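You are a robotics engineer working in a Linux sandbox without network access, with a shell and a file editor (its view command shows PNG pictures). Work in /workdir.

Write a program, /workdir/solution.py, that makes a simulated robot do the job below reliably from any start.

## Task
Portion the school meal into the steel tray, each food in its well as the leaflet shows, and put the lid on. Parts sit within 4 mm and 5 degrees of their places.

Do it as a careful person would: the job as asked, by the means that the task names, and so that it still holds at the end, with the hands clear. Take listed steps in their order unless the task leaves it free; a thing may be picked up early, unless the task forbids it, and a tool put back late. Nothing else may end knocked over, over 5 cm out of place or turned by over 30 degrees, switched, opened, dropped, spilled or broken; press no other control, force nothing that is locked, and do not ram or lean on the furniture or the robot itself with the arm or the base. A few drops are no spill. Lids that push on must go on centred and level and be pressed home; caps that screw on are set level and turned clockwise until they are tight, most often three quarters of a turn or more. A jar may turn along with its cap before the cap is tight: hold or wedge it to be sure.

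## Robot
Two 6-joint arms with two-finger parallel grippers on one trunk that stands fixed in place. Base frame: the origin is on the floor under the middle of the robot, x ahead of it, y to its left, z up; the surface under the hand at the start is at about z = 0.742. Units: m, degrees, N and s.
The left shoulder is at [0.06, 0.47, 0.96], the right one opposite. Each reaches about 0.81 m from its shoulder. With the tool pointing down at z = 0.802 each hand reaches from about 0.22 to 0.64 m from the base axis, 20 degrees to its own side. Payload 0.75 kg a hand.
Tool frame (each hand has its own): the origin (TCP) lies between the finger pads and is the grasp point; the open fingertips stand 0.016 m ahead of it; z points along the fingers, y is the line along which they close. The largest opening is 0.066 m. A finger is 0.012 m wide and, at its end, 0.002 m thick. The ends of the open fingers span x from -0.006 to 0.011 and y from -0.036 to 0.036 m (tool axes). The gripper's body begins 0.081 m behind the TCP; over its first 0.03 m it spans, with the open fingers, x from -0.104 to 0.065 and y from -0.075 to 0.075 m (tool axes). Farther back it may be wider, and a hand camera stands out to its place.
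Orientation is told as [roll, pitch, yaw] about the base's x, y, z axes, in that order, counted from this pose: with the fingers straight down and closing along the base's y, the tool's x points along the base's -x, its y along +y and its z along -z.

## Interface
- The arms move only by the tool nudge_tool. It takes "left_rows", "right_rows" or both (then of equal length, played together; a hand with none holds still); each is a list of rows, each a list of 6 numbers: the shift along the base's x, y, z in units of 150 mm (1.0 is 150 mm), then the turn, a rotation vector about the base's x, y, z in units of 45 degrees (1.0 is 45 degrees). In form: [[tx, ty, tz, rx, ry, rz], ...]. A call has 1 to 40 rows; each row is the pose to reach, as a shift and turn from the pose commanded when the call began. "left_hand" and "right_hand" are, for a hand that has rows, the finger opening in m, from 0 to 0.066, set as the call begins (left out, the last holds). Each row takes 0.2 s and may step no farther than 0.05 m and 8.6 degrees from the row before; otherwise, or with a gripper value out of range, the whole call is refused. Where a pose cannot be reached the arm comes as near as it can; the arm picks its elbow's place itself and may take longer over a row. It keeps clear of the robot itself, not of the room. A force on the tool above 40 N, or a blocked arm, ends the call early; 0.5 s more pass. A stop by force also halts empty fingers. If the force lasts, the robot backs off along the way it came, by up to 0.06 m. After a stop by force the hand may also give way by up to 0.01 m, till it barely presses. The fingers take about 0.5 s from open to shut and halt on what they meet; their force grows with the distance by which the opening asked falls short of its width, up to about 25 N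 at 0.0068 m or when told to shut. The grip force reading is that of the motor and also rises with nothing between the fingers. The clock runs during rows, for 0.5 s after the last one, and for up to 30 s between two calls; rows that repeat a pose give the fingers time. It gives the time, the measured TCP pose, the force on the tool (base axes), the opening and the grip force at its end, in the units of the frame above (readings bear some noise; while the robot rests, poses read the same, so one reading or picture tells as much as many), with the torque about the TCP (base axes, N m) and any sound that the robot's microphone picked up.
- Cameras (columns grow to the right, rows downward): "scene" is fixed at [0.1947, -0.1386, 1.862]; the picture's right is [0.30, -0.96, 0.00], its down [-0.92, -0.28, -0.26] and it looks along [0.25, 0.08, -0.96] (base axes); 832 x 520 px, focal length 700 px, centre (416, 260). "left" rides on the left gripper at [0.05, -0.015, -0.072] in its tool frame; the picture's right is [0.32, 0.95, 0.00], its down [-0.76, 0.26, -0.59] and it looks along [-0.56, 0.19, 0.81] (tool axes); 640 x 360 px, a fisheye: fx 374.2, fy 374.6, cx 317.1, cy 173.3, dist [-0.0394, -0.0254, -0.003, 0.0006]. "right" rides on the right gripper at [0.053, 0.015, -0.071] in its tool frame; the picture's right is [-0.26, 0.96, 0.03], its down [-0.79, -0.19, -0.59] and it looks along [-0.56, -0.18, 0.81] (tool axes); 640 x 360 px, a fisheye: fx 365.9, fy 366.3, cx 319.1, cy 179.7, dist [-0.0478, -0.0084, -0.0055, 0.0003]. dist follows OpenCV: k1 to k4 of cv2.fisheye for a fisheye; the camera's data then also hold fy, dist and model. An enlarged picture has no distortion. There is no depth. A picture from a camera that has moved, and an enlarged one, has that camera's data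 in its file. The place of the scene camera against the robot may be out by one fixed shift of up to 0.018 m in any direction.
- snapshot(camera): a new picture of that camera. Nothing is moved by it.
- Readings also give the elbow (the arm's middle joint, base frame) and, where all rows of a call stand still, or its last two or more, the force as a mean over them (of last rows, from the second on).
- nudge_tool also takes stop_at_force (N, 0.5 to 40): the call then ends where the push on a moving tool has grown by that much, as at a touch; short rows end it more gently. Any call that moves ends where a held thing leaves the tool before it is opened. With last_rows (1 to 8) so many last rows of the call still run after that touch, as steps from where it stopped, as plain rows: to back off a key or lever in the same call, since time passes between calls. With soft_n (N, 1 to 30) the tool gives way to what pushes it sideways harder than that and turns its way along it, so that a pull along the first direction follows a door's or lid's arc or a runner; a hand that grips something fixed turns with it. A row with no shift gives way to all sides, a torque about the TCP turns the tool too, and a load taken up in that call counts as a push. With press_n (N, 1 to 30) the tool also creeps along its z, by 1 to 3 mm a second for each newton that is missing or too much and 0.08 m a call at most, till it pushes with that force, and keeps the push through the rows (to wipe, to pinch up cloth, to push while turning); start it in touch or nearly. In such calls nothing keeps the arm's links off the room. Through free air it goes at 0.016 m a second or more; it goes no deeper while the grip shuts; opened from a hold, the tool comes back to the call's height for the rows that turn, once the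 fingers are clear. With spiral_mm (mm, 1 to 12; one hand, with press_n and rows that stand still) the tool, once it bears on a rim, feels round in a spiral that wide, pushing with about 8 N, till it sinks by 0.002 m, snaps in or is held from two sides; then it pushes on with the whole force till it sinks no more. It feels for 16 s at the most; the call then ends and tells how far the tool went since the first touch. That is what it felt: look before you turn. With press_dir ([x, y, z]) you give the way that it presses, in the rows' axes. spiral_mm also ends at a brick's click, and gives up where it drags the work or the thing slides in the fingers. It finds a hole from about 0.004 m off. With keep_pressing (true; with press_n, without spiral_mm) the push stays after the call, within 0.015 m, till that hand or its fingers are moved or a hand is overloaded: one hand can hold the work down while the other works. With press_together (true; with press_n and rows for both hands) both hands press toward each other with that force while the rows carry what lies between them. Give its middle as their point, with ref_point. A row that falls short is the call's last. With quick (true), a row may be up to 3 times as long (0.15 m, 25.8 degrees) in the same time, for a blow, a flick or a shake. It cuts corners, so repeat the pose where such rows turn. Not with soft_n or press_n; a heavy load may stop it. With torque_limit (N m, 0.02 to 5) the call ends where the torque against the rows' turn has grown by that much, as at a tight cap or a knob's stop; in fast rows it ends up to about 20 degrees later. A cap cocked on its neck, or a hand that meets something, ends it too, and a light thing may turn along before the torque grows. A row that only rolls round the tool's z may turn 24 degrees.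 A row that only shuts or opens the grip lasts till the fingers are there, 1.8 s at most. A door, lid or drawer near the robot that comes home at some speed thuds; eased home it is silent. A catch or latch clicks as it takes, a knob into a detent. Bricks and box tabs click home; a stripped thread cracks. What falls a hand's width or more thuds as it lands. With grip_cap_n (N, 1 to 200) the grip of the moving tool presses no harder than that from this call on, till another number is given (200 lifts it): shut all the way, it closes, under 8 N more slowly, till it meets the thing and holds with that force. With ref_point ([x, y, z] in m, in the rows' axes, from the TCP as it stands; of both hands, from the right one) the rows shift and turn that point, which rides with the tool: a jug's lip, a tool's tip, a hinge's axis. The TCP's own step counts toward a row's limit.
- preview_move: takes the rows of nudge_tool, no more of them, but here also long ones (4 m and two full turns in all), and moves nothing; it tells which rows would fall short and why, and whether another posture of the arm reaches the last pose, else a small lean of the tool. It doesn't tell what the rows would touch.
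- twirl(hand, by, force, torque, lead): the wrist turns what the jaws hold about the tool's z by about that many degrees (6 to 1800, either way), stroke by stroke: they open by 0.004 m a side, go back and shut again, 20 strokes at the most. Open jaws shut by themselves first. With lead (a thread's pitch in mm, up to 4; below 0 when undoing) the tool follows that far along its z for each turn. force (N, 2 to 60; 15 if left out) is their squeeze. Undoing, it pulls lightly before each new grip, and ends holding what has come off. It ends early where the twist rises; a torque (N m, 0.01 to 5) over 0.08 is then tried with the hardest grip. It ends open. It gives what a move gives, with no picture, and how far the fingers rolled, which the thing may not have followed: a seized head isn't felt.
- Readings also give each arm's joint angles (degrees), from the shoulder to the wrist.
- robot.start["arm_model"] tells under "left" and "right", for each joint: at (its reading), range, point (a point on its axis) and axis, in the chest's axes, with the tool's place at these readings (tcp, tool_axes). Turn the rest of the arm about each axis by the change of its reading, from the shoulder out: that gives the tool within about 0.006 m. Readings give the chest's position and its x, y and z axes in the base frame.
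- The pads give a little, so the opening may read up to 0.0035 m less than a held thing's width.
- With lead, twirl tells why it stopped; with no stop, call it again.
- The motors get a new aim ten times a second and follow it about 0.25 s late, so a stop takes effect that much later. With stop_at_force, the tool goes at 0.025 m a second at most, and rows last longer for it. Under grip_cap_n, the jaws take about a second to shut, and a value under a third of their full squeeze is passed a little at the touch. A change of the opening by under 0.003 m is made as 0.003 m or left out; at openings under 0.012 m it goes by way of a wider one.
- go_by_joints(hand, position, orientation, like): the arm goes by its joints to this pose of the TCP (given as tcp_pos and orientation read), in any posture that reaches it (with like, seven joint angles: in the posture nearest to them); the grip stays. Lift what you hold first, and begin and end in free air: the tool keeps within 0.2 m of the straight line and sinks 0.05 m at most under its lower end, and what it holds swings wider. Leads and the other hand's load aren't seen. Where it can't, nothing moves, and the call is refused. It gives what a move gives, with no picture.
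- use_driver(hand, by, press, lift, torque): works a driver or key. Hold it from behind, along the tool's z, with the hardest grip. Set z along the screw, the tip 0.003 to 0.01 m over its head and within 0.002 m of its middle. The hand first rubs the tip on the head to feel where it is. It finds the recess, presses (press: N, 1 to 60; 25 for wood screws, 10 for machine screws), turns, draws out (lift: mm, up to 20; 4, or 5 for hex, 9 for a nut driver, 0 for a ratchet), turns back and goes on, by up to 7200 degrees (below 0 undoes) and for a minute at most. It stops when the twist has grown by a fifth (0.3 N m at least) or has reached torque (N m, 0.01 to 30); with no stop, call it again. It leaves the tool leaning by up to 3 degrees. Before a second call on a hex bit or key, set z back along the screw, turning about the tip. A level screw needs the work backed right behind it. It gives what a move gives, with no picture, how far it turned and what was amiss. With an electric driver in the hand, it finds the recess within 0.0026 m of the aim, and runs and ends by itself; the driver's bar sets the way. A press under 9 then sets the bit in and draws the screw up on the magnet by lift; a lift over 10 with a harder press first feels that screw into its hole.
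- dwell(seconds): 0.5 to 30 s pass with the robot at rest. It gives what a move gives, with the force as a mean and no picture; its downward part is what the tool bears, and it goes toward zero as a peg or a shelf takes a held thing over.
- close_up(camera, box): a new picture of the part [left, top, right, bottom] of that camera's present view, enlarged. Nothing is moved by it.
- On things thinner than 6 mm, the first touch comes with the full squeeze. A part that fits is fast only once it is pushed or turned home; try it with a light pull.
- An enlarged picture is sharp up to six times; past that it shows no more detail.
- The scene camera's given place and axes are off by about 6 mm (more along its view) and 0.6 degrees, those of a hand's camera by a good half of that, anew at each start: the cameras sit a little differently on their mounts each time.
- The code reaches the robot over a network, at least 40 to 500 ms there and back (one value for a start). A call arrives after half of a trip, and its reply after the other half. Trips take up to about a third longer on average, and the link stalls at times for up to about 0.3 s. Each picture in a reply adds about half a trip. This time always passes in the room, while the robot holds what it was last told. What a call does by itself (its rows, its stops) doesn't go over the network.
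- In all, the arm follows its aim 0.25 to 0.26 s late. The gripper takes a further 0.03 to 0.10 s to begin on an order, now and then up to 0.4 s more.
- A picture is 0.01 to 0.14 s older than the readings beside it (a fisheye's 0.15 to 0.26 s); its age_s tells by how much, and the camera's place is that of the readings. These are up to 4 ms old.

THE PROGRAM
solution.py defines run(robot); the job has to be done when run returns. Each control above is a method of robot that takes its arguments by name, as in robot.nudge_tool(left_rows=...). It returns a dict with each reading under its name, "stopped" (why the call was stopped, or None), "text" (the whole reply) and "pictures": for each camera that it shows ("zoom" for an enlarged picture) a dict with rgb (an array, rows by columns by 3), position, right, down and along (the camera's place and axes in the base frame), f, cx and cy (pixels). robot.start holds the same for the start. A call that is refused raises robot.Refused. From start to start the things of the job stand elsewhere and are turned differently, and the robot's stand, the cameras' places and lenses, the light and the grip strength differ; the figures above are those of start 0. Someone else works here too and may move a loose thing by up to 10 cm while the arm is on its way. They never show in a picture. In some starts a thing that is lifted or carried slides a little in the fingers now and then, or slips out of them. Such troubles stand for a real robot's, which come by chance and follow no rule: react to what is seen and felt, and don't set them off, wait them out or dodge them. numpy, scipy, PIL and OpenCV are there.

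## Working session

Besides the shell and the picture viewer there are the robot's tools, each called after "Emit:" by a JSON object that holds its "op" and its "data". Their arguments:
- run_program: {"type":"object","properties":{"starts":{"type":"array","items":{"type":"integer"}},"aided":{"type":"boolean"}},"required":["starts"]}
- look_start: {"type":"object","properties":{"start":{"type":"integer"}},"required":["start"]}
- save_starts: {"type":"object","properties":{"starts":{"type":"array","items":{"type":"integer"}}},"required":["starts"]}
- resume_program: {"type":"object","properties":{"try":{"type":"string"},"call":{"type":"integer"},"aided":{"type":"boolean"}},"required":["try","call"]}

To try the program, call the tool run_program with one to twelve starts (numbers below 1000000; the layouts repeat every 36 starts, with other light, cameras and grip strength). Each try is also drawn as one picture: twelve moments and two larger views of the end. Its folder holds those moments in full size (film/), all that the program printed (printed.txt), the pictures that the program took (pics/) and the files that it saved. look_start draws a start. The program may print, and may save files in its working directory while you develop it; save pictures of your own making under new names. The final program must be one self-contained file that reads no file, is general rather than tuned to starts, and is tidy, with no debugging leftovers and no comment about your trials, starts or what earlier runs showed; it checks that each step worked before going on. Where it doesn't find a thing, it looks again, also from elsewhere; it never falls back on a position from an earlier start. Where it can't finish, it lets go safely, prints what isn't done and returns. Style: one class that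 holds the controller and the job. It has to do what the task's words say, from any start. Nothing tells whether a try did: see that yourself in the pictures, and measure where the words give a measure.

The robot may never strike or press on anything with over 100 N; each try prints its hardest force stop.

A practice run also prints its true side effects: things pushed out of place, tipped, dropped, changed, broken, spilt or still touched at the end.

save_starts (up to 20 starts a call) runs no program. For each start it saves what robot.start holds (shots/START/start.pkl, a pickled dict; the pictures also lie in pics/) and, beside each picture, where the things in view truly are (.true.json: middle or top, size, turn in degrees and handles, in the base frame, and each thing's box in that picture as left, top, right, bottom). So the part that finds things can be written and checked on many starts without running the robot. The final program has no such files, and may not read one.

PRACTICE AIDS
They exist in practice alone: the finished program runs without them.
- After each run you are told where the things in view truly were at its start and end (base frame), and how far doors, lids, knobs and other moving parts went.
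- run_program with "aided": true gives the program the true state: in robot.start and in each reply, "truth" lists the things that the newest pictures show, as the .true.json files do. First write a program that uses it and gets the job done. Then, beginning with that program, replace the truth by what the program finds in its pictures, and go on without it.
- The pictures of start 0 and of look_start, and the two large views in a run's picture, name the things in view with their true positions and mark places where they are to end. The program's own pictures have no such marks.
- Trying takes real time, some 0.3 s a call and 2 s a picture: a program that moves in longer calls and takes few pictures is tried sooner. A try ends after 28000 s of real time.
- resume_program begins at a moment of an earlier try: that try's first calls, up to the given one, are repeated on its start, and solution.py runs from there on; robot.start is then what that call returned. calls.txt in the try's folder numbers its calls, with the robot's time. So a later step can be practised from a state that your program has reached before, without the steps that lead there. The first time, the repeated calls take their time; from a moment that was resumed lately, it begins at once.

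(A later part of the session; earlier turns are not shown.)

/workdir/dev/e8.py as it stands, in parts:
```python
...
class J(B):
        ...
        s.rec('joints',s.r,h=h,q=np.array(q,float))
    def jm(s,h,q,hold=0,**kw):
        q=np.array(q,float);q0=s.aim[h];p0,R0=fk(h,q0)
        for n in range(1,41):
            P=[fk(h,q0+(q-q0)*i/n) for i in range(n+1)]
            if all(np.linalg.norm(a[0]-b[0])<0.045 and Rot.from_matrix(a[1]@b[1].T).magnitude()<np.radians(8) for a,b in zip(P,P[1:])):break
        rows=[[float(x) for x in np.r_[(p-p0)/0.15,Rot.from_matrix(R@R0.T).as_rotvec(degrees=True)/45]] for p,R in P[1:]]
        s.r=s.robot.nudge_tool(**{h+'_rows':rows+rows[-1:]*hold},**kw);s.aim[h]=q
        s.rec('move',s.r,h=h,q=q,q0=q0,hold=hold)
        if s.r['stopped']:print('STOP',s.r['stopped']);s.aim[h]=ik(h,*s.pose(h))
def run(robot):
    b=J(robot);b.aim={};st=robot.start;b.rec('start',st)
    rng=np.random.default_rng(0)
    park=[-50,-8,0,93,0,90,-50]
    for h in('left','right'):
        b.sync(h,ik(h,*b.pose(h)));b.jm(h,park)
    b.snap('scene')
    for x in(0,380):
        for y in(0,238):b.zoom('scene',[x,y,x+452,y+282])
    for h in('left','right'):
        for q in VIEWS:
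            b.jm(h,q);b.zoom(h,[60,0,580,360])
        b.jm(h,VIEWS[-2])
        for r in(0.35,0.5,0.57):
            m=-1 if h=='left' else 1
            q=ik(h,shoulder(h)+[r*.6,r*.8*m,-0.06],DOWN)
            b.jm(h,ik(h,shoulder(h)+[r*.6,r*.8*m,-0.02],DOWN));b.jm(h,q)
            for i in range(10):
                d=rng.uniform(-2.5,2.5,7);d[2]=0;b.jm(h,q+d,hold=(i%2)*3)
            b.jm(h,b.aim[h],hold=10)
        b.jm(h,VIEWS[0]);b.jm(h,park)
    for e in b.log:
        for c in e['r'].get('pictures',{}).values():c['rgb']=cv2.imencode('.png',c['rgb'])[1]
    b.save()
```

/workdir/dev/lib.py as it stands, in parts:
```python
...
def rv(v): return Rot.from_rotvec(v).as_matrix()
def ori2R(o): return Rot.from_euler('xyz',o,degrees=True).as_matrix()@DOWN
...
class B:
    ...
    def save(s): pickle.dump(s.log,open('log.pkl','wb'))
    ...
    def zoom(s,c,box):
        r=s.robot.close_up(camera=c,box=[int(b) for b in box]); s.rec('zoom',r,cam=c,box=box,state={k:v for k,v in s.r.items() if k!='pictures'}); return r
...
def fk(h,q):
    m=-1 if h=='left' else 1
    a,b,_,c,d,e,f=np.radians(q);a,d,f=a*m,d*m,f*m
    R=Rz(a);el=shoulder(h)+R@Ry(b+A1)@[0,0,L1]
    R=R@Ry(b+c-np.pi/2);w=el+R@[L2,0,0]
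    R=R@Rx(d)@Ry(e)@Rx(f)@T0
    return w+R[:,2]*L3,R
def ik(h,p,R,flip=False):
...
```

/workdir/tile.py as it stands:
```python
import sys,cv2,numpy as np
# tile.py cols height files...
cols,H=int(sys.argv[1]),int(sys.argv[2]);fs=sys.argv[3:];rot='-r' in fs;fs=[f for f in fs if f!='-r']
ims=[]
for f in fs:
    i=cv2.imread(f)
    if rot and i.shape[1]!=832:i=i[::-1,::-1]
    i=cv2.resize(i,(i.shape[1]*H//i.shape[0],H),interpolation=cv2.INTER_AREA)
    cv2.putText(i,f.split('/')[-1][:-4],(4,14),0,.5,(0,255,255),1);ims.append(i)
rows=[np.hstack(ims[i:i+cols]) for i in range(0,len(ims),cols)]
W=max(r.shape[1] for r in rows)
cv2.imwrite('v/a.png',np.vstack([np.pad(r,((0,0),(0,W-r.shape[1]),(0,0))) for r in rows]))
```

```bash
cd /workdir && python tile.py 6 320 -r $(ls runs/012_start0/pics/*zoom.png | tail -16) && cat > dev/lag.py <<'EOF'
import sys;sys.path.insert(0,'dev')
from lib import *
np.set_printoptions(precision=2,suppress=True,linewidth=170,floatmode='fixed',sign=' ')
L=pickle.load(open(sys.argv[1]+'/log.pkl','rb'))
prev={}
for e in L:
    if e['tag'] in('move','joints') and e['h']==sys.argv[2]:
        h=e['h'];r=e['r'];q=np.array(r[h+'_joint angles']);k=[0,1,3,4,5,6]
        print(e.get('hold'),q[k].round(0).astype(int),'dq',(q-prev.get(h,q))[k].clip(-9,9).round(1),'lag',(e['q']-q)[k]);prev[h]=q
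EOF
python dev/lag.py runs/012_start0 right
```

```text
None [ 61  20  63   0  98  61] dq [ 0.00  0.00  0.00  0.00  0.00  0.00] lag [ 0.03 -0.46 -0.07 -0.10  0.03  0.01]
0 [-50  -7  93   0  90 -50] dq [-9.00 -9.00  9.00  0.00 -7.90 -9.00] lag [-0.40 -1.20  0.20  0.00 -0.30 -0.50]
0 [41 -1 88  0 83 -5] dq [ 9.00  5.80 -4.90  0.00 -7.40  9.00] lag [ 0.30  0.00 -1.90  0.00  0.10  0.70]
0 [ 56  33  73 -42  64  -8] dq [ 9.00  9.00 -9.00 -9.00 -9.00 -3.70] lag [ 0.00 -0.60 -1.20 -0.50 -0.20 -0.60]
0 [ 23  19  53  36  94  46] dq [-9.00 -9.00 -9.00  9.00  9.00  9.00] lag [-0.40 -1.80 -0.40  0.70 -0.20  0.20]
0 [ 49  33  46  12  95  12] dq [ 9.00  9.00 -7.00 -9.00  0.40 -9.00] lag [ 0.00 -0.70 -0.40 -0.10 -0.60 -0.40]
0 [  41  -39  111  -42   60 -101] dq [-8.20 -9.00  9.00 -9.00 -9.00 -9.00] lag [-0.80 -0.40 -0.20  0.10 -0.90 -0.70]
0 [ -24   -8   94   30   64 -154] dq [-9.00  9.00 -9.00  9.00  4.50 -9.00] lag [-0.10 -0.10 -0.80  1.00 -0.40 -0.30]
0 [-13  19 101  60  81 -59] dq [ 9.00  9.00  7.50  9.00  9.00  9.00] lag [ 0.10 -0.10 -0.30  0.60  0.40  0.40]
0 [  8  16 144 128  77 -65] dq [ 9.00 -3.30  9.00  9.00 -3.40 -5.60] lag [ 0.40 -1.80  0.50  0.70 -0.20  0.00]
0 [-13  19 103  61  81 -59] dq [-9.00  3.30 -9.00 -9.00  3.40  5.60] lag [-0.10 -0.10 -1.70 -0.30  0.40  0.40]
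0 [  53    4  110    0   67   52] dq [ 9.00 -9.00  7.40 -9.00 -9.00  9.00] lag [ 0.43 -1.54  0.24 -0.40 -0.20  0.83]
0 [  53    6  115    0   60   53] dq [ 0.10  1.80  4.70 -0.20 -7.40  0.30] lag [ 0.33  0.09 -0.40 -0.20 -0.29  0.53]
0 [ 52   6 116  -2  59  54] dq [-0.90  0.10  1.00 -2.10 -0.80  1.90] lag [-0.38 -0.57 -0.27 -0.16 -0.02  0.50]
3 [ 53   8 116  -2  58  52] dq [ 1.00  2.20  0.70 -0.10 -1.40 -2.90] lag [ 0.09 -0.15 -0.02  0.14 -0.23 -0.62]
0 [  55    8  114    1   58   54] dq [ 1.70 -0.10 -2.70  2.90  0.80  2.00] lag [ 0.37 -1.44 -1.08 -0.03  0.20  0.58]
3 [  53    8  113    0   58   55] dq [-1.40 -0.50 -0.40 -0.70 -0.60  1.20] lag [-0.27 -1.57 -1.03  0.19  0.19 -0.13]
0 [  53    9  116    1   59   55] dq [-0.10  1.30  3.00  1.20  1.50  0.00] lag [-0.03 -0.46  0.32  0.10  0.11 -0.10]
3 [  54    9  113    1   59   53] dq [ 0.90 -0.20 -3.50  0.00 -0.70 -1.70] lag [-0.36 -1.93 -0.67  0.27  0.31 -0.84]
0 [  56    9  114    2   57   54] dq [ 1.70  0.00  0.80  0.10 -1.30  1.00] lag [-0.10 -1.30  0.32  0.39  0.14  0.07]
3 [ 55   9 116  -1  58  53] dq [-0.70 -0.10  2.30 -2.60  1.10 -1.20] lag [-0.42 -1.11 -0.11 -0.27  0.42 -0.18]
0 [  54    6  113    1   61   52] dq [-0.90 -3.10 -2.80  1.90  2.40 -0.90] lag [-0.76 -1.45 -1.30  0.42  0.46 -0.68]
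3 [  54    8  116    0   62   56] dq [ 0.10  2.30  3.10 -1.20  1.00  3.60] lag [-0.05 -0.20 -0.18  0.02  0.10 -0.10]
10 [  54    8  116    0   62   56] dq [ 0.00  0.00  0.00  0.00  0.00  0.00] lag [-0.05 -0.20 -0.18  0.02  0.10 -0.10]
0 [ 53  31  70   0  80  53] dq [-0.80  9.00 -9.00  0.40  9.00 -2.50] lag [-0.27 -0.91 -0.91 -0.00  0.32  0.03]
0 [ 53  33  73   0  75  53] dq [ 0.00  1.80  3.30  0.00 -5.80  0.00] lag [-0.27 -0.83  0.40  0.00 -0.37  0.03]
0 [ 53  34  73   1  75  52] dq [ 0.00  1.10  0.10  1.40  0.70 -0.70] lag [-0.25 -0.66  0.18  0.42 -0.07 -0.30]
3 [54 34 73 -2 74 53] dq [ 1.00  0.10  0.00 -3.60 -1.20  0.20] lag [ 0.07 -1.68 -0.24  0.07  0.01  0.17]
0 [ 53  34  76   0  75  55] dq [-1.50 -0.10  2.90  2.70  1.10  2.40] lag [-0.15 -1.50 -0.43  0.42  0.64  0.11]
3 [ 53  32  75   2  74  55] dq [ 0.30 -2.10 -1.20  1.10 -1.10  0.00] lag [ 0.35 -2.13 -1.05  0.03  0.29 -0.30]
0 [ 55  32  74   1  73  54] dq [ 2.20  0.00 -0.60 -0.30 -0.70 -0.90] lag [ 0.22 -0.58 -1.34 -0.03  0.52 -0.53]
3 [ 51  35  72   2  74  53] dq [-4.00  2.50 -1.80  0.60  0.90 -0.80] lag [-0.13 -1.20 -0.54 -0.09  0.25 -0.25]
0 [55 32 72 -1 75 53] dq [ 3.90 -2.20  0.00 -3.10  0.90 -0.60] lag [-0.18 -2.20  0.14 -0.42 -0.10 -0.26]
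3 [53 35 74 -2 72 55] dq [-2.50  2.30  2.00 -1.20 -3.30  2.40] lag [-0.52 -0.21 -0.94  0.02  0.64 -0.05]
0 [55 34 74 -2 75 55] dq [ 1.90 -0.30  0.10  0.20  2.80 -0.50] lag [-0.12 -1.84 -0.81 -0.24  0.59 -0.39]
3 [ 54  34  74   0  73  56] dq [-0.40  0.00 -0.60  2.50 -1.50  0.90] lag [-0.44 -1.57 -1.77  0.07  0.50  0.09]
10 [ 54  34  74   0  73  56] dq [ 0.00  0.00  0.00  0.00  0.00  0.00] lag [-0.44 -1.57 -1.77  0.07  0.50  0.09]
0 [ 54  51  34   0  96  54] dq [-0.80  9.00 -9.00 -0.10  9.00 -1.90] lag [-0.37  1.00 -4.22 -0.20  1.72 -0.47]
0 [ 53  51  40   0  89  54] dq [-0.10  0.50  5.90  0.00 -7.20  0.00] lag [-0.27 -0.65 -0.26 -0.20  0.21 -0.47]
0 [55 51 41 -2 88 54] dq [ 2.00 -0.10  0.80 -1.80 -0.50  0.30] lag [-0.15 -2.29 -0.08 -0.22 -0.22  0.31]
3 [ 55  51  43   0  89  52] dq [ 0.00 -0.10  1.80  1.90  0.40 -1.50] lag [-0.26 -1.24 -1.25  0.12  0.20 -0.49]
0 [ 51  51  39   2  88  53] dq [-4.40 -0.40 -3.80  2.10 -1.30  0.30] lag [-0.01 -2.46 -0.61 -0.02 -0.35  0.19]
3 [ 53  51  41   1  87  53] dq [ 1.80 -0.10  1.90 -1.40 -0.60  0.00] lag [-0.20 -1.29 -0.24  0.13  0.13 -0.31]
0 [ 53  51  39   2  88  54] dq [ 0.20  0.40 -2.00  1.10  0.80  1.70] lag [ 0.23 -0.72 -0.49  0.13 -0.27  0.49]
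3 [ 55  51  42   1  91  55] dq [ 1.70  0.00  2.50 -1.10  3.10  0.20] lag [ 0.04 -0.89  0.16 -0.10 -0.00 -0.18]
0 [ 54  53  40   1  87  53] dq [-0.20  2.30 -1.80  0.10 -3.50 -1.20] lag [-0.41 -0.59 -1.27  0.14 -0.25 -0.64]
3 [53 52 38 -2 89 55] dq [-1.90 -1.50 -1.50 -3.30  1.20  1.90] lag [ 0.01 -2.64 -0.19 -0.28 -0.27  0.28]
0 [ 52  52  42   2  90  56] dq [-0.30  0.40  3.70  4.30  1.10  0.20] lag [-0.35  0.10 -1.43  0.19  0.60  0.03]
3 [ 53  53  43   2  89  53] dq [ 0.90  0.80  1.00  0.00 -0.70 -2.80] lag [ 0.30  0.07 -1.47 -0.16  0.87 -0.29]
10 [ 53  53  43   2  89  53] dq [ 0.00  0.00  0.00  0.00  0.00  0.00] lag [ 0.30  0.07 -1.47 -0.16  0.87 -0.29]
0 [41  0 87  0 83 -4] dq [-9.00 -9.00  9.00 -2.20 -6.20 -9.00] lag [-0.20 -1.10 -0.80  0.10  0.20 -0.20]
0 [-50  -7  93   0  90 -50] dq [-9.00 -7.40  6.30 -0.10  7.50 -9.00] lag [-0.20 -0.70 -0.10  0.20 -0.30 -0.10]
```

View /workdir/v/a.png

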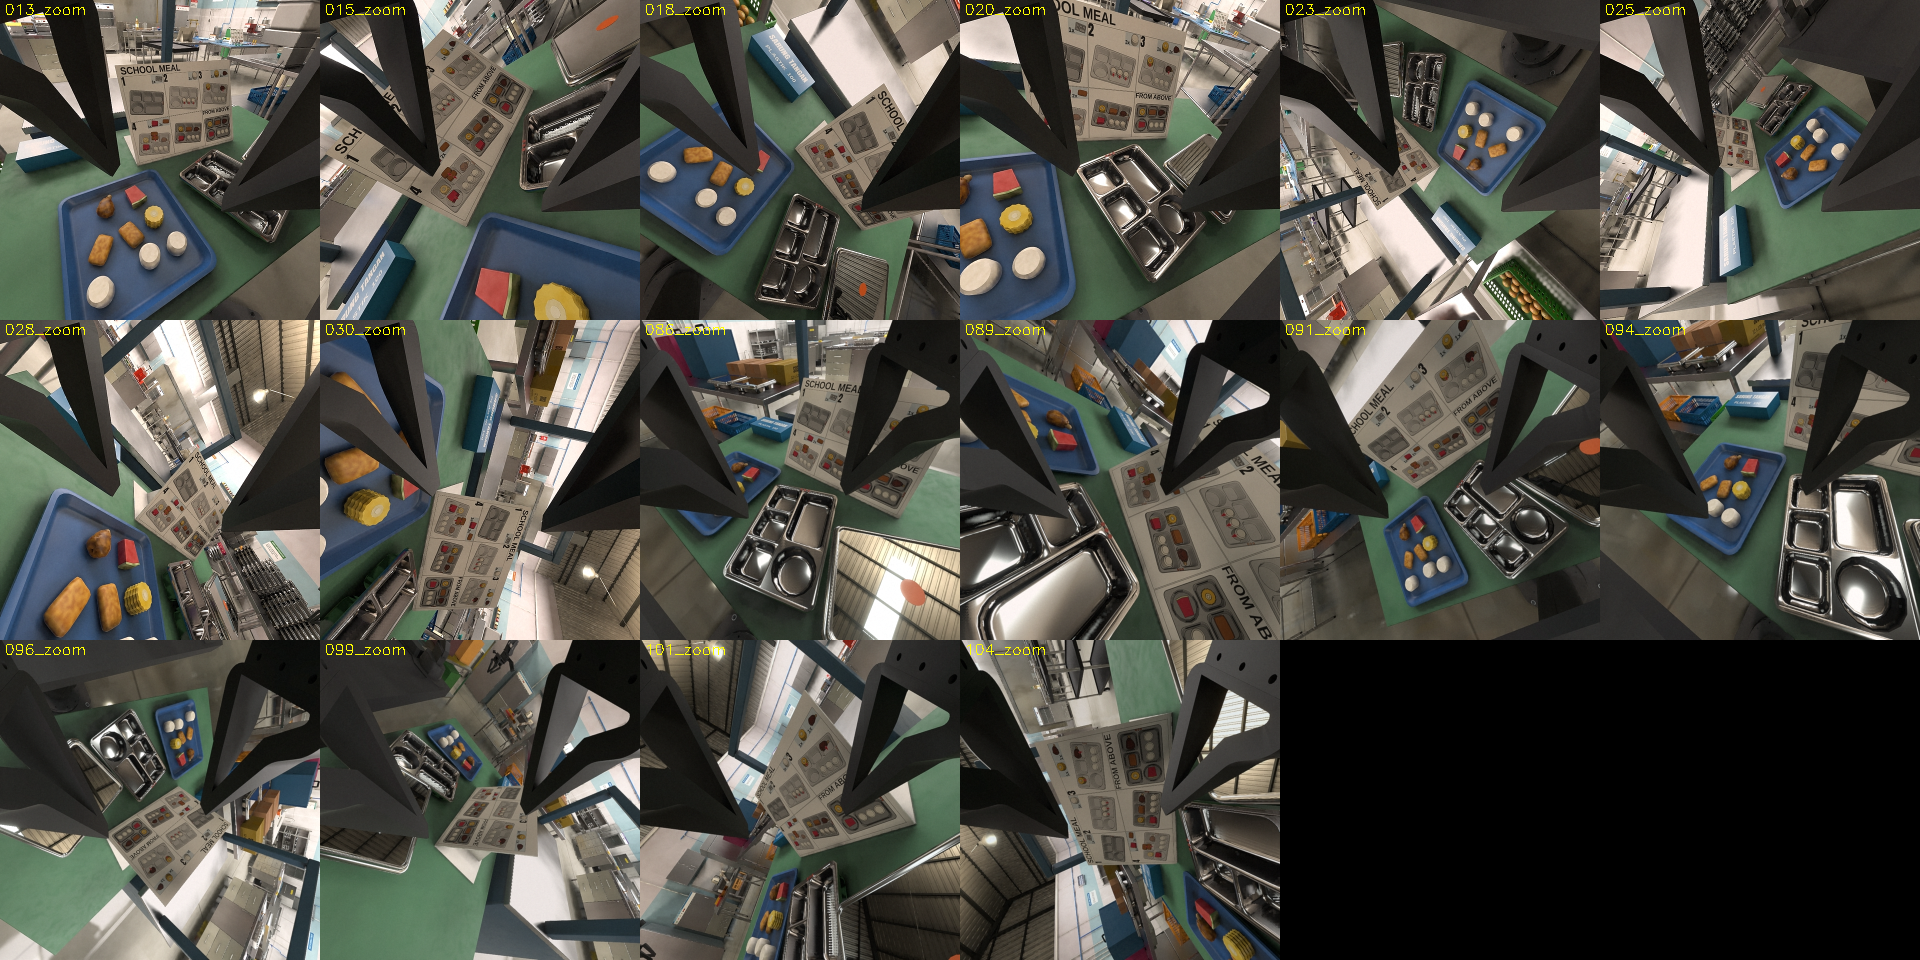

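```bash
cd /workdir && cat > dev/cal1.py <<'EOF'
import sys,time;sys.path.insert(0,'dev')
from lib import *
from scipy.optimize import least_squares
np.set_printoptions(precision=2,suppress=True,linewidth=170,floatmode='fixed',sign=' ')
def load(d):
    L=pickle.load(open(d+'/log.pkl','rb'))
    for e in L:
        for c in e['r'].get('pictures',{}).values():c['rgb']=cv2.imdecode(c['rgb'],1)
    return L
SIG=np.r_[[1.2,1.2,1.2,2.5,2.5,2.5],[5]*3,[.35]*3,[3]*3]
SIG=np.r_[SIG,SIG,[.6]*3,[12]*3]
def views(L):
    st=L[0]['r'];V=[];M={}
    for h in('left','right'):
        cs=[(e['r']['pictures']['zoom'],e['state']) for e in L if e['tag']=='zoom' and e['cam']==h]
        M[h]=(np.mean([ori2R(s[h+'_orientation']).T@(c['position']-s[h+'_tcp_pos']) for c,s in cs],0),Rot.from_matrix([ori2R(s[h+'_orientation']).T@np.c_[c['right'],c['down'],c['along']] for c,s in cs]).mean().as_matrix())
    for e in L:
        if e['tag']!='zoom':continue
        c=e['r']['pictures']['zoom'];h=e['cam'];A=Rot.from_matrix(np.c_[c['right'],c['down'],c['along']]).as_matrix()
        v=dict(c=c,h=h,A=A,p=np.array(c['position']))
        if h!='scene':
            t,m=M[h];R=A@m.T;v['q']=ik(h,v['p']-R@t,R);v['t'],v['m']=t,m
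            v['chk']=(v['q']-e['state'][h+'_joint angles'])
        V.append(v)
    return V
def pose(v,x):
    if v['h']=='scene':return v['p']+x[33:36]/1000,rv(np.radians(x[30:33]))@v['A']
    y=x[:15] if v['h']=='left' else x[15:30]
    p,R=fk(v['h'],v['q']+np.insert(y[:6],2,0))
    return p+y[6:9]/1000+R@(v['t']+y[12:15]/1000),R@rv(np.radians(y[9:12]))@v['m']
def feats(V):
    sift=cv2.SIFT_create(1500,contrastThreshold=0.02,enable_precise_upscale=True)
    for v in V:
        c=v['c'];k,d=sift.detectAndCompute(cv2.cvtColor(c['rgb'],cv2.COLOR_RGB2GRAY),None)
        uv=np.array([p.pt for p in k])+HALF;b=np.c_[(uv-[c['cx'],c['cy']])/c['f'],np.ones(len(uv))]
        v['uv']=uv;v['b']=b/np.linalg.norm(b,axis=1)[:,None];v['d']=np.sqrt(d/d.sum(1)[:,None])
HALF=0.5
def match(V,x,band,ratio):
    P=[pose(v,x) for v in V];W=[v['b']@p[1].T for v,p in zip(V,P)];out=[]
    for i in range(len(V)):
        for j in range(i):
            t=P[j][0]-P[i][0]
            if np.linalg.norm(t)<0.02:continue
            t/=np.linalg.norm(t)
            S=V[i]['d']@V[j]['d'].T
            a=np.arange(len(S));b=S.argmax(1);s1=S[a,b];mut=S.argmax(0)[b]==a;S[a,b]=0;s2=S.max(1)
            ok=mut&((1-s1)<ratio**2*(1-s2))
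            if V[i]['h']==V[j]['h']:ok&=np.linalg.norm(V[i]['uv']-V[j]['uv'][b],axis=1)>4
            ni,nj=np.cross(t,W[i]),np.cross(t,W[j][b])
            e=(ni*W[j][b]).sum(1)/np.sqrt((ni**2).sum(1)+(nj**2).sum(1))
            ok&=(abs(e)<band)&((W[i]-W[j][b])@t>-band)
            out+=[np.c_[np.full(ok.sum(),i),np.full(ok.sum(),j),V[i]['b'][ok],V[j]['b'][b[ok]]]]
    return np.vstack(out)
def resid(x,V,M):
    P=[pose(v,x) for v in V];C=np.array([p[0] for p in P]);A=np.array([p[1] for p in P])
    i,j=M[:,0].astype(int),M[:,1].astype(int)
    a=np.einsum('nij,nj->ni',A[i],M[:,2:5]);b=np.einsum('nij,nj->ni',A[j],M[:,5:8]);t=C[j]-C[i]
    ni,nj=np.cross(t,a),np.cross(t,b)
    return (ni*b).sum(1)/np.sqrt((ni**2).sum(1)+(nj**2).sum(1))
def solve(V,M,x,scales):
    for s in scales:
        e=resid(x,V,M);J=np.array([(resid(x+d*0.01,V,M)-e)/0.01 for d in np.eye(36)]).T
        w=1/(1+(e/s)**2)**2/s**2/4
        H=J.T@(J*w[:,None])+np.diag(SIG**-2.);x=x-np.linalg.solve(H,J.T@(w*e)+x/SIG**2)
    return x,np.linalg.inv(H)
if __name__=='__main__':
  for d in sys.argv[1:]:
    L=load(d);V=views(L);t0=time.time();feats(V);print([len(v['b']) for v in V],time.time()-t0,np.abs([v['chk'] for v in V if 'chk' in v]).max(0))
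    M=match(V,np.zeros(36),0.15,0.8);print(len(M),time.time()-t0)
    x,C=solve(V,M,np.zeros(36),[.1,.05,.03,.02,.01,.005,.004,.003,.002,.002,.002]);e=resid(x,V,M)
    print('inl',(abs(e)<.003).mean(),'med mrad',np.median(abs(e[abs(e)<.005]))*1000,time.time()-t0)
    sd=np.sqrt(np.diag(C))
    for k in(slice(0,15),slice(15,30),slice(30,36)):print(x[k]);print('  sd',sd[k])
    print([(int(((M[:,:2]==i).any(1)&(abs(e)<.005)).sum()),round(float(np.median(abs(e[(M[:,:2]==i).any(1)&(abs(e)<.02)]))*1000),1)) for i in range(len(V))])
    np.save(d+'/x.npy',x)
EOF
python dev/cal1.py runs/012_start*
```

```text
[672, 462, 1172, 599, 1140, 1020, 890, 1066, 1305, 986, 1448, 1234, 1500, 1500, 1500, 1500, 1500, 1500, 1500, 1500] 1.68882417678833 [ 0.12  0.34  0.00  0.46  0.40  0.23  0.39]
7671 2.494920015335083
inl 0.6958675531221483 med mrad 0.5483277646489947 3.307171583175659
[-0.42  0.25 -0.10  0.64  0.15 -6.89 -0.79  2.56  2.58  0.05 -0.12  0.12 -3.16  2.13  5.63]
  sd [ 0.33  0.09  0.07  0.02  0.03  0.35  4.36  3.49  3.46  0.04  0.04  0.34  0.43  0.43  0.58]
[-1.08  0.06 -0.66  4.18  0.43 -1.03  0.02 -3.07 -1.03  0.03 -0.03 -0.02 -2.23 -0.75 -3.90]
  sd [ 0.33  0.10  0.06  0.01  0.03  0.35  4.29  3.47  3.46  0.04  0.03  0.34  0.34  0.42  0.56]
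[ 0.00 -0.03  0.02  4.43  2.94 -8.94]
  sd [ 0.14  0.20  0.33  4.86  4.43  3.92]
[(321, 0.4), (40, 2.1), (822, 0.3), (26, 2.7), (1018, 0.6), (748, 0.5), (596, 0.6), (776, 0.6), (398, 0.7), (246, 1.0), (502, 0.7), (727, 0.7), (704, 0.5), (618, 0.6), (1129, 0.5), (337, 0.7), (777, 0.7), (296, 1.1), (447, 0.9), (592, 0.5)]
[1500, 648, 1474, 346, 1498, 1500, 1191, 1500, 1484, 1319, 1500, 1500, 1500, 1500, 1500, 1500, 1500, 1500, 1500, 1501] 1.634711503982544 [ 0.07  0.17  0.00  0.28  0.19  0.17  0.20]
5877 2.6816043853759766
inl 0.38046622426408033 med mrad 1.3607822071943143 3.448275566101074
[-0.30 -0.22 -0.81 -0.02  1.01  4.52 -0.23  0.96 -3.29 -0.07 -0.24 -0.06  0.19 -2.00 -1.96]
  sd [ 0.35  0.17  0.12  0.04  0.07  0.36  4.35  3.66  3.59  0.07  0.06  0.34  0.87  0.47  1.03]
[-1.12 -0.12 -0.10  3.60 -0.39  4.85 -0.75 -0.77  6.23  0.36 -0.03  0.07  4.91  3.60 -1.25]
  sd [ 0.34  0.15  0.13  0.03  0.06  0.36  4.32  3.68  3.58  0.06  0.06  0.34  0.81  0.65  0.99]
[  0.09  -0.01   0.25   5.64  -1.10 -16.96]
  sd [ 0.21  0.23  0.34  5.22  5.34  4.42]
[(338, 1.3), (108, 1.4), (193, 1.8), (12, 4.8), (541, 2.8), (319, 3.6), (427, 1.8), (367, 2.2), (224, 4.1), (25, 10.5), (81, 5.3), (154, 5.2), (623, 1.7), (333, 3.1), (280, 3.1), (625, 1.2), (300, 5.2), (295, 2.1), (254, 3.2), (153, 8.0)]
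[1000, 643, 952, 387, 1500, 1500, 1478, 1500, 1500, 1501, 1500, 1501, 1500, 1501, 1500, 1500, 1500, 1500, 1500, 1500] 1.6754107475280762 [ 0.08  0.19  0.00  0.24  0.46  0.18  0.23]
4498 2.5960941314697266
inl 0.3223654957759004 med mrad 1.634000001386706 3.2517454624176025
[-0.48  0.28 -0.92 -0.04  0.72 -0.80  1.42  2.09  1.50 -0.04  0.10 -0.02  1.23  2.57 -2.70]
  sd [ 0.34  0.18  0.15  0.03  0.07  0.36  4.24  3.74  3.54  0.07  0.06  0.34  0.95  0.65  1.16]
[ 0.73 -0.16 -0.80 -1.84 -1.94 -0.27 -1.97 -2.33 -1.87  0.02 -0.02 -0.02  2.50  1.54 -0.26]
  sd [ 0.35  0.19  0.16  0.03  0.07  0.36  4.41  3.85  3.55  0.07  0.07  0.34  1.08  0.71  1.23]
[-0.01 -0.12  0.16  3.20  1.38  2.13]
  sd [ 0.16  0.15  0.34  4.63  4.39  4.33]
[(345, 0.9), (55, 2.3), (52, 2.2), (9, 7.0), (401, 1.8), (215, 3.3), (180, 1.9), (262, 1.7), (213, 2.5), (94, 3.1), (88, 3.7), (96, 5.2), (284, 3.3), (177, 4.9), (295, 4.0), (223, 3.4), (363, 3.6), (197, 3.4), (115, 5.5), (194, 3.5)]
```

```bash
cd /workdir && python - <<'EOF'
s=open('dev/e8.py').read()
s=s.replace("def jm(s,h,q,hold=0,**kw):","def jm(s,h,q,hold=0,n0=1,**kw):").replace("for n in range(1,41)","for n in range(n0,41)")
s=s.replace("b.jm(h,q);b.zoom(h,[60,0,580,360])","b.jm(h,q,hold=3);b.zoom(h,[60,0,580,360])")
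s=s.replace("""            for i in range(10):
                d=rng.uniform(-2.5,2.5,7);d[2]=0;b.jm(h,q+d,hold=(i%2)*3)
""","""            for k in range(4):
                sg=np.array([1,1,0,(1,1,-1,-1)[k],1,1,1])*(-1)**k
                b.jm(h,q+sg*2,n0=6,hold=2)
                for a,n in((0.6,3),(0.3,1),(0.15,1)):b.jm(h,b.aim[h]+sg*a,n0=n,hold=2)
""")
open('dev/e9.py','w').write(s)
EOF
cat dev/lib.py dev/e9.py > solution.py
```

```text
(no output)
```

Emit:
{"op": "run_program", "data": {"starts": [2,14,5,19], "aided": true}}

```text
start 2: the program ran to its end; ended at 279 s after 161 calls; force stops 0; side effects: none; picture: runs/013_start2/film.png
truly, at the start (base frame, m): school meal tray middle [0.593, -0.12, 0.768], turned -64.0 degrees; rice round middle [0.362, 0.231, 0.769], turned -65.0 degrees; rice round middle [0.351, 0.123, 0.769], turned -179.0 degrees; rice round middle [0.377, 0.051, 0.769], turned -37.0 degrees; tempeh block middle [0.437, 0.239, 0.759], turned -47.0 degrees; tempeh block middle [0.449, 0.168, 0.759], turned 152.0 degrees; fried drumstick middle [0.589, 0.154, 0.765], turned 119.0 degrees; corn cob piece middle [0.492, 0.113, 0.768], turned 27.0 degrees; watermelon piece middle [0.527, 0.262, 0.762], turned 177.0 degrees; school meal tray lid middle [0.741, -0.439, 0.799], turned -24.0 degrees; serving pan middle [0.468, 0.173, 0.758], turned -73.0 degrees
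truly, at the end (base frame, m): school meal tray middle [0.593, -0.12, 0.768], turned -64.0 degrees; rice round middle [0.362, 0.231, 0.769], turned -65.0 degrees; rice round middle [0.351, 0.123, 0.769], turned -179.0 degrees; rice round middle [0.377, 0.051, 0.769], turned -37.0 degrees; tempeh block middle [0.437, 0.239, 0.759], turned -47.0 degrees; tempeh block middle [0.449, 0.168, 0.759], turned 152.0 degrees; fried drumstick middle [0.589, 0.154, 0.765], turned 119.0 degrees; corn cob piece middle [0.492, 0.113, 0.768], turned 27.0 degrees; watermelon piece middle [0.527, 0.262, 0.762], turned 177.0 degrees; school meal tray lid middle [0.741, -0.439, 0.799], turned -24.0 degrees

start 14: the program ran to its end; ended at 268 s after 161 calls; force stops 0; side effects: none; picture: runs/013_start14/film.png
truly, at the start (base frame, m): school meal tray middle [0.675, -0.159, 0.761], turned -113.0 degrees; rice round middle [0.3, 0.173, 0.761], turned -146.0 degrees; rice round middle [0.367, 0.084, 0.761], turned -120.0 degrees; rice round middle [0.401, 0.007, 0.761], turned -169.0 degrees; tempeh block middle [0.386, 0.229, 0.751], turned 66.0 degrees; tempeh block middle [0.448, 0.139, 0.751], turned -36.0 degrees; fried drumstick middle [0.494, 0.261, 0.758], turned 161.0 degrees; corn cob piece middle [0.467, 0.068, 0.76], turned 175.0 degrees; watermelon piece middle [0.56, 0.138, 0.755], turned 32.0 degrees; school meal tray lid middle [0.753, -0.369, 0.794], turned -38.0 degrees; serving pan middle [0.428, 0.145, 0.75], turned -56.0 degrees
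truly, at the end (base frame, m): school meal tray middle [0.675, -0.159, 0.761], turned -113.0 degrees; rice round middle [0.3, 0.173, 0.761], turned -146.0 degrees; rice round middle [0.367, 0.084, 0.761], turned -120.0 degrees; rice round middle [0.401, 0.007, 0.761], turned -169.0 degrees; tempeh block middle [0.386, 0.229, 0.751], turned 66.0 degrees; tempeh block middle [0.448, 0.139, 0.751], turned -36.0 degrees; fried drumstick middle [0.494, 0.261, 0.758], turned 161.0 degrees; corn cob piece middle [0.467, 0.068, 0.76], turned 175.0 degrees; watermelon piece middle [0.56, 0.138, 0.755], turned 32.0 degrees; school meal tray lid middle [0.753, -0.369, 0.794], turned -38.0 degrees

start 5: the program ran to its end; ended at 289 s after 161 calls; force stops 0; side effects: none; picture: runs/013_start5/film.png
truly, at the start (base frame, m): school meal tray middle [0.375, -0.369, 0.771], turned -145.0 degrees; rice round middle [0.406, 0.072, 0.771], turned -120.0 degrees; rice round middle [0.369, 0.021, 0.771], turned 148.0 degrees; rice round middle [0.333, -0.069, 0.771], turned 22.0 degrees; tempeh block middle [0.489, 0.043, 0.761], turned -53.0 degrees; tempeh block middle [0.463, -0.037, 0.761], turned -170.0 degrees; fried drumstick middle [0.604, -0.023, 0.767], turned 74.0 degrees; corn cob piece middle [0.427, -0.112, 0.77], turned 130.0 degrees; watermelon piece middle [0.545, -0.095, 0.764], turned 78.0 degrees; school meal tray lid middle [0.318, -0.631, 0.805], turned -2.0 degrees; serving pan middle [0.476, -0.028, 0.759], turned -107.0 degrees
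truly, at the end (base frame, m): school meal tray middle [0.375, -0.369, 0.771], turned -145.0 degrees; rice round middle [0.406, 0.072, 0.771], turned -120.0 degrees; rice round middle [0.369, 0.021, 0.771], turned 148.0 degrees; rice round middle [0.333, -0.069, 0.771], turned 22.0 degrees; tempeh block middle [0.489, 0.043, 0.761], turned -53.0 degrees; tempeh block middle [0.463, -0.037, 0.761], turned -170.0 degrees; fried drumstick middle [0.604, -0.023, 0.767], turned 74.0 degrees; corn cob piece middle [0.427, -0.112, 0.77], turned 130.0 degrees; watermelon piece middle [0.545, -0.095, 0.764], turned 78.0 degrees; school meal tray lid middle [0.318, -0.631, 0.805], turned -2.0 degrees

start 19: the program ran to its end; ended at 267 s after 161 calls; force stops 0; side effects: none; picture: runs/013_start19/film.png
truly, at the start (base frame, m): school meal tray middle [0.541, -0.209, 0.769], turned -47.0 degrees; rice round middle [0.328, 0.229, 0.769], turned -174.0 degrees; rice round middle [0.336, 0.134, 0.769], turned -119.0 degrees; rice round middle [0.375, 0.032, 0.769], turned -111.0 degrees; tempeh block middle [0.428, 0.264, 0.759], turned -126.0 degrees; tempeh block middle [0.448, 0.179, 0.759], turned 22.0 degrees; fried drumstick middle [0.511, 0.24, 0.766], turned 80.0 degrees; corn cob piece middle [0.452, 0.099, 0.768], turned 92.0 degrees; watermelon piece middle [0.554, 0.165, 0.762], turned -43.0 degrees; school meal tray lid middle [0.53, -0.501, 0.801], turned 96.0 degrees; serving pan middle [0.452, 0.163, 0.758], turned -72.0 degrees
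truly, at the end (base frame, m): school meal tray middle [0.541, -0.209, 0.769], turned -47.0 degrees; rice round middle [0.328, 0.229, 0.769], turned -174.0 degrees; rice round middle [0.336, 0.134, 0.769], turned -119.0 degrees; rice round middle [0.375, 0.032, 0.769], turned -111.0 degrees; tempeh block middle [0.428, 0.264, 0.759], turned -126.0 degrees; tempeh block middle [0.448, 0.179, 0.759], turned 22.0 degrees; fried drumstick middle [0.511, 0.24, 0.766], turned 80.0 degrees; corn cob piece middle [0.452, 0.099, 0.768], turned 92.0 degrees; watermelon piece middle [0.554, 0.165, 0.762], turned -43.0 degrees; school meal tray lid middle [0.53, -0.501, 0.801], turned 96.0 degrees
```

```bash
cd /workdir && python dev/cal1.py runs/013_start*; python dev/lag.py runs/013_start2 right | sed -n 12,52p
```

```text
[1500, 648, 1474, 346, 1500, 1500, 1189, 1500, 1476, 1307, 1500, 1500, 1500, 1500, 1500, 1500, 1500, 1500, 1500, 1500] 1.5368199348449707 [ 0.12  0.17  0.00  0.27  0.16  0.15  0.12]
5843 2.357140302658081
inl 0.6103029265788122 med mrad 0.5813884752877503 3.061431646347046
[-0.07  0.10 -0.26  0.16  0.45  4.19 -2.46  2.25 -2.54  0.08  0.02 -0.07 -1.66 -0.71 -0.83]
  sd [ 0.34  0.15  0.10  0.03  0.05  0.35  4.35  3.57  3.52  0.06  0.04  0.34  0.59  0.49  0.73]
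[-0.91  0.44  0.33  3.65 -0.74  5.02  0.84 -1.21  6.20  0.07 -0.13  0.09  7.96  3.13 -3.21]
  sd [ 0.33  0.11  0.08  0.02  0.03  0.35  4.31  3.58  3.50  0.04  0.03  0.34  0.51  0.49  0.69]
[  0.38   0.39  -0.16   9.32  -5.94 -21.08]
  sd [ 0.23  0.27  0.34  5.73  5.53  4.33]
[(406, 0.4), (103, 0.7), (214, 0.5), (10, 4.1), (688, 0.8), (394, 0.9), (519, 0.7), (365, 0.8), (350, 1.2), (77, 3.1), (119, 2.4), (273, 1.2), (712, 0.6), (474, 0.7), (403, 0.7), (736, 0.6), (499, 0.5), (372, 0.6), (444, 0.6), (484, 0.4)]
[1308, 665, 905, 293, 1501, 1500, 1443, 1500, 1500, 1500, 1500, 1500, 1044, 1203, 1072, 627, 1294, 1466, 1500, 1500] 1.4951891899108887 [ 0.13  0.18  0.00  0.29  0.32  0.14  0.29]
5918 2.3049099445343018
inl 0.6683001013856033 med mrad 0.4526408511449523 3.028071641921997
[-0.03  0.64 -0.63 -0.68  0.98 -2.75 -2.94  1.17  0.32 -0.08 -0.09  0.03  0.56  1.92 -3.94]
  sd [ 0.32  0.13  0.10  0.02  0.05  0.35  4.09  3.55  3.48  0.05  0.04  0.34  0.66  0.50  0.80]
[-1.48  0.37 -0.28  5.02  0.34  5.49  1.37 -1.46  1.09 -0.22  0.03  0.06 -0.57  3.71 -2.52]
  sd [ 0.33  0.11  0.07  0.01  0.03  0.35  4.43  3.62  3.49  0.04  0.03  0.34  0.41  0.45  0.63]
[-0.03  0.22  0.15  9.08  1.64 -8.16]
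  sd [ 0.12  0.18  0.31  5.66  4.44  4.69]
[(668, 0.3), (135, 0.7), (26, 2.8), (23, 5.5), (840, 0.5), (389, 0.6), (366, 0.6), (562, 0.6), (371, 0.6), (129, 1.3), (153, 1.0), (246, 0.6), (558, 0.5), (410, 0.5), (723, 0.4), (237, 0.5), (768, 0.5), (494, 0.6), (613, 0.5), (539, 0.5)]
[1002, 652, 949, 383, 1500, 1500, 1484, 1500, 1501, 1500, 1500, 1500, 1500, 1500, 1500, 1500, 1500, 1500, 1500, 1500] 1.5233731269836426 [ 0.09  0.20  0.00  0.28  0.15  0.15  0.13]
4250 2.400847911834717
inl 0.5230588235294118 med mrad 0.6258261548665117 3.025869369506836
[-0.43  0.16 -0.08  0.11  0.70 -0.76  2.28 -0.08  1.78 -0.04  0.08 -0.02  1.16  2.68 -4.56]
  sd [ 0.33  0.16  0.13  0.03  0.06  0.35  4.23  3.58  3.48  0.06  0.05  0.34  0.80  0.55  0.97]
[ 0.90  0.26 -0.55 -1.48 -1.94 -0.48 -2.79  0.34 -1.33  0.21  0.21  0.00  1.41 -0.62 -1.62]
  sd [ 0.34  0.12  0.10  0.02  0.04  0.35  4.39  3.65  3.50  0.05  0.04  0.34  0.57  0.48  0.85]
[ 0.29  0.13  0.30  2.97 -1.49 -2.60]
  sd [ 0.15  0.15  0.33  4.43  4.23  4.34]
[(337, 0.4), (62, 1.5), (39, 2.3), (12, 6.9), (422, 1.0), (247, 1.1), (194, 1.0), (279, 1.0), (238, 1.2), (104, 1.8), (108, 1.6), (143, 1.4), (333, 0.8), (328, 0.5), (401, 0.6), (266, 0.8), (453, 0.6), (246, 0.7), (249, 0.7), (289, 0.6)]
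[614, 408, 696, 662, 1272, 1427, 1387, 1189, 1336, 1500, 1500, 1500, 1500, 1500, 1500, 1452, 1500, 1500, 1500, 1500] 1.564262866973877 [ 0.17  0.17  0.00  0.28  0.31  0.20  0.14]
5194 2.513955593109131
inl 0.6062764728532922 med mrad 0.6205730359675533 3.2155797481536865
[-1.56  0.01 -0.33  6.09 -1.36  1.14  0.74  0.92  1.79 -0.07 -0.05 -0.05  1.59  1.86  1.24]
  sd [ 0.33  0.12  0.11  0.03  0.04  0.35  4.41  3.55  3.49  0.04  0.04  0.34  0.68  0.48  0.75]
[ 0.15  0.11 -0.24 -2.28  0.52  3.12 -0.65 -0.26 -1.01 -0.19 -0.17  0.06 -5.69 -2.09 -0.28]
  sd [ 0.33  0.10  0.08  0.01  0.03  0.35  4.24  3.52  3.47  0.04  0.03  0.35  0.43  0.36  0.58]
[-0.02  0.23 -0.27 -0.52 -3.79 -4.48]
  sd [ 0.19  0.24  0.34  5.53  5.25  4.50]
[(292, 0.5), (37, 3.0), (326, 0.3), (10, 4.6), (572, 0.9), (497, 0.8), (348, 1.0), (556, 0.8), (248, 1.4), (118, 1.3), (144, 1.0), (364, 0.6), (404, 0.8), (329, 0.8), (506, 0.6), (259, 1.0), (506, 0.6), (461, 0.6), (388, 0.6), (397, 0.7)]
0 [  53    4  111    0   67   52] dq [ 9.00 -9.00  8.40 -9.00 -9.00  9.00] lag [ 0.23 -1.24 -0.46 -0.50  0.30  0.63]
0 [  53    6  114    0   60   53] dq [ 0.00  2.50  3.50 -0.20 -7.20  0.10] lag [ 0.23 -0.31  0.10 -0.30  0.01  0.53]
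2 [  55    8  116    2   61   55] dq [ 2.10  2.10  2.10  1.70  1.80  2.50] lag [ 0.13 -0.41  0.00  0.00  0.21  0.03]
2 [  56    9  117    2   62   56] dq [ 0.70  0.50  0.80  0.40  0.50  0.70] lag [ 0.03 -0.31 -0.20  0.20  0.31 -0.07]
2 [  56    9  118    3   62   56] dq [ 0.00  0.40  0.30  0.50  0.20  0.00] lag [ 0.33 -0.41 -0.20  0.00  0.41  0.23]
2 [  56   10  118    3   62   56] dq [ 0.30  0.20  0.20  0.00  0.20  0.30] lag [ 0.18 -0.46 -0.25  0.15  0.36  0.08]
2 [ 52   6 113  -2  57  51] dq [-4.50 -3.90 -4.40 -4.80 -4.80 -4.70] lag [-0.37 -1.61 -0.90 -0.10  0.11 -0.27]
2 [ 51   5 112  -2  57  51] dq [-0.70 -0.80 -0.90 -0.40 -0.20 -0.70] lag [-0.27 -1.41 -0.60 -0.30 -0.29 -0.17]
2 [ 50   5 112  -3  57  50] dq [-0.30 -0.30  0.00 -0.40 -0.40 -0.20] lag [-0.27 -1.41 -0.90 -0.20 -0.19 -0.27]
2 [ 50   4 112  -3  56  50] dq [-0.10 -0.20  0.00 -0.30 -0.30 -0.20] lag [-0.32 -1.36 -1.05 -0.05 -0.04 -0.22]
2 [  55    8  113    2   61   55] dq [ 4.40  4.00  0.30  5.00  4.70  4.40] lag [ 0.33 -0.31 -0.30  0.00  0.31  0.43]
2 [  56    9  113    2   62   56] dq [ 0.80  0.70  0.00  0.50  0.50  0.90] lag [ 0.13 -0.41 -0.90  0.10  0.41  0.13]
2 [  56   10  112    3   62   56] dq [ 0.10  0.40 -0.30  0.40  0.70  0.10] lag [ 0.33 -0.51 -0.90  0.00  0.01  0.33]
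2 [  56   10  112    3   62   56] dq [ 0.20  0.20 -0.30  0.00  0.10  0.20] lag [ 0.28 -0.56 -0.75  0.15  0.06  0.28]
2 [ 51   6 116  -2  58  51] dq [-4.60 -4.20  4.20 -4.70 -4.80 -4.90] lag [-0.17 -1.41  0.10 -0.20 -0.19  0.13]
2 [ 51   5 117  -2  57  50] dq [-0.70 -0.80  0.90 -0.60 -0.80 -0.50] lag [-0.07 -1.21 -0.20 -0.20  0.01  0.03]
2 [ 50   5 117  -2  57  50] dq [-0.30  0.00  0.00 -0.10 -0.10 -0.20] lag [-0.07 -1.51  0.10 -0.40 -0.19 -0.07]
2 [ 50   5 117  -3  57  50] dq [-0.20  0.00  0.00 -0.10 -0.10 -0.20] lag [-0.02 -1.66  0.25 -0.45 -0.24 -0.02]
10 [ 50   5 117  -3  57  50] dq [ 0.00 -0.10  0.00  0.00  0.00  0.00] lag [-0.02 -1.56  0.25 -0.45 -0.24 -0.02]
0 [ 53  30  70   0  80  53] dq [ 2.90  9.00 -9.00  2.30  9.00  2.80] lag [ 0.13 -0.01 -1.71  0.30  0.22  0.23]
0 [ 53  32  74   0  74  53] dq [ 0.00  2.00  3.40  0.00 -6.20  0.00] lag [ 0.13 -0.13 -0.50  0.30 -0.07  0.23]
2 [ 55  35  75   2  76  55] dq [ 1.90  2.70  1.40  2.00  1.80  1.90] lag [ 0.23 -0.83  0.10  0.30  0.13  0.33]
2 [ 55  36  76   3  77  55] dq [ 0.50  0.70  0.60  0.90  0.90  0.50] lag [ 0.33 -0.93  0.10  0.00 -0.17  0.43]
2 [ 56  36  76   3  77  56] dq [ 0.50  0.10  0.30  0.00  0.10  0.50] lag [ 0.13 -0.73  0.10  0.30  0.03  0.23]
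2 [ 56  36  76   3  77  56] dq [ 0.00  0.20  0.20  0.40  0.20  0.10] lag [ 0.28 -0.78  0.05  0.05 -0.02  0.28]
2 [51 33 72 -2 72 51] dq [-4.70 -3.50 -4.20 -4.60 -5.10 -4.60] lag [-0.07 -2.33 -0.80 -0.40  0.03 -0.17]
2 [51 32 72 -2 72 51] dq [-0.40 -0.70 -0.50 -0.80 -0.50 -0.40] lag [-0.27 -2.23 -0.90 -0.20 -0.07 -0.37]
2 [50 31 72 -3 71 51] dq [-0.40 -0.70  0.00 -0.30 -0.80 -0.30] lag [-0.17 -1.83 -1.20 -0.20  0.43 -0.37]
2 [50 31 72 -3 71 50] dq [-0.20  0.00 -0.20 -0.30  0.20 -0.20] lag [-0.12 -1.98 -1.15 -0.05  0.08 -0.32]
2 [ 55  35  72   2  76  55] dq [ 4.60  3.80  0.20  4.90  5.20  4.20] lag [ 0.33 -0.73 -0.30  0.10 -0.07  0.53]
2 [ 55  36  72   2  76  55] dq [ 0.60  0.40  0.10  0.50  0.20  0.70] lag [ 0.33 -0.53 -1.00  0.20  0.33  0.43]
2 [ 56  36  72   3  77  55] dq [ 0.20  0.10  0.00  0.50  0.30  0.10] lag [ 0.43 -0.33 -1.30  0.00  0.33  0.63]
2 [ 56  36  71   3  77  56] dq [ 0.30  0.40 -0.40  0.00  0.40  0.40] lag [ 0.28 -0.58 -1.05  0.15  0.08  0.38]
2 [51 32 75 -2 72 51] dq [-4.50 -3.60  3.80 -4.70 -4.80 -4.40] lag [-0.27 -2.03  0.20 -0.20 -0.17 -0.27]
2 [51 32 76 -2 72 51] dq [-0.60 -0.50  0.60 -0.50 -0.50 -0.60] lag [-0.27 -2.13  0.20 -0.30 -0.27 -0.27]
2 [51 31 76 -3 72 51] dq [-0.20 -0.50  0.50 -0.50 -0.30 -0.20] lag [-0.37 -1.93  0.00 -0.10 -0.27 -0.37]
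2 [50 31 76 -3 72 50] dq [-0.20  0.00  0.00  0.00  0.00 -0.20] lag [-0.32 -2.08  0.15 -0.25 -0.42 -0.32]
10 [50 31 76 -3 72 50] dq [ 0.00  0.00  0.00  0.00  0.00  0.00] lag [-0.32 -2.08  0.15 -0.25 -0.42 -0.32]
0 [ 53  52  32   0  97  53] dq [ 2.60  9.00 -9.00  2.60  9.00  2.50] lag [ 0.13 -0.20 -2.12  0.20  1.02  0.23]
0 [ 53  52  41   0  89  53] dq [ 0.00 -0.50  8.30  0.00 -8.20  0.00] lag [ 0.13 -0.85 -0.56  0.20  0.51  0.23]
2 [ 55  54  42   2  91  55] dq [ 1.90  2.00  1.60  2.00  2.30  2.00] lag [ 0.23 -0.85 -0.16  0.20  0.21  0.23]
```

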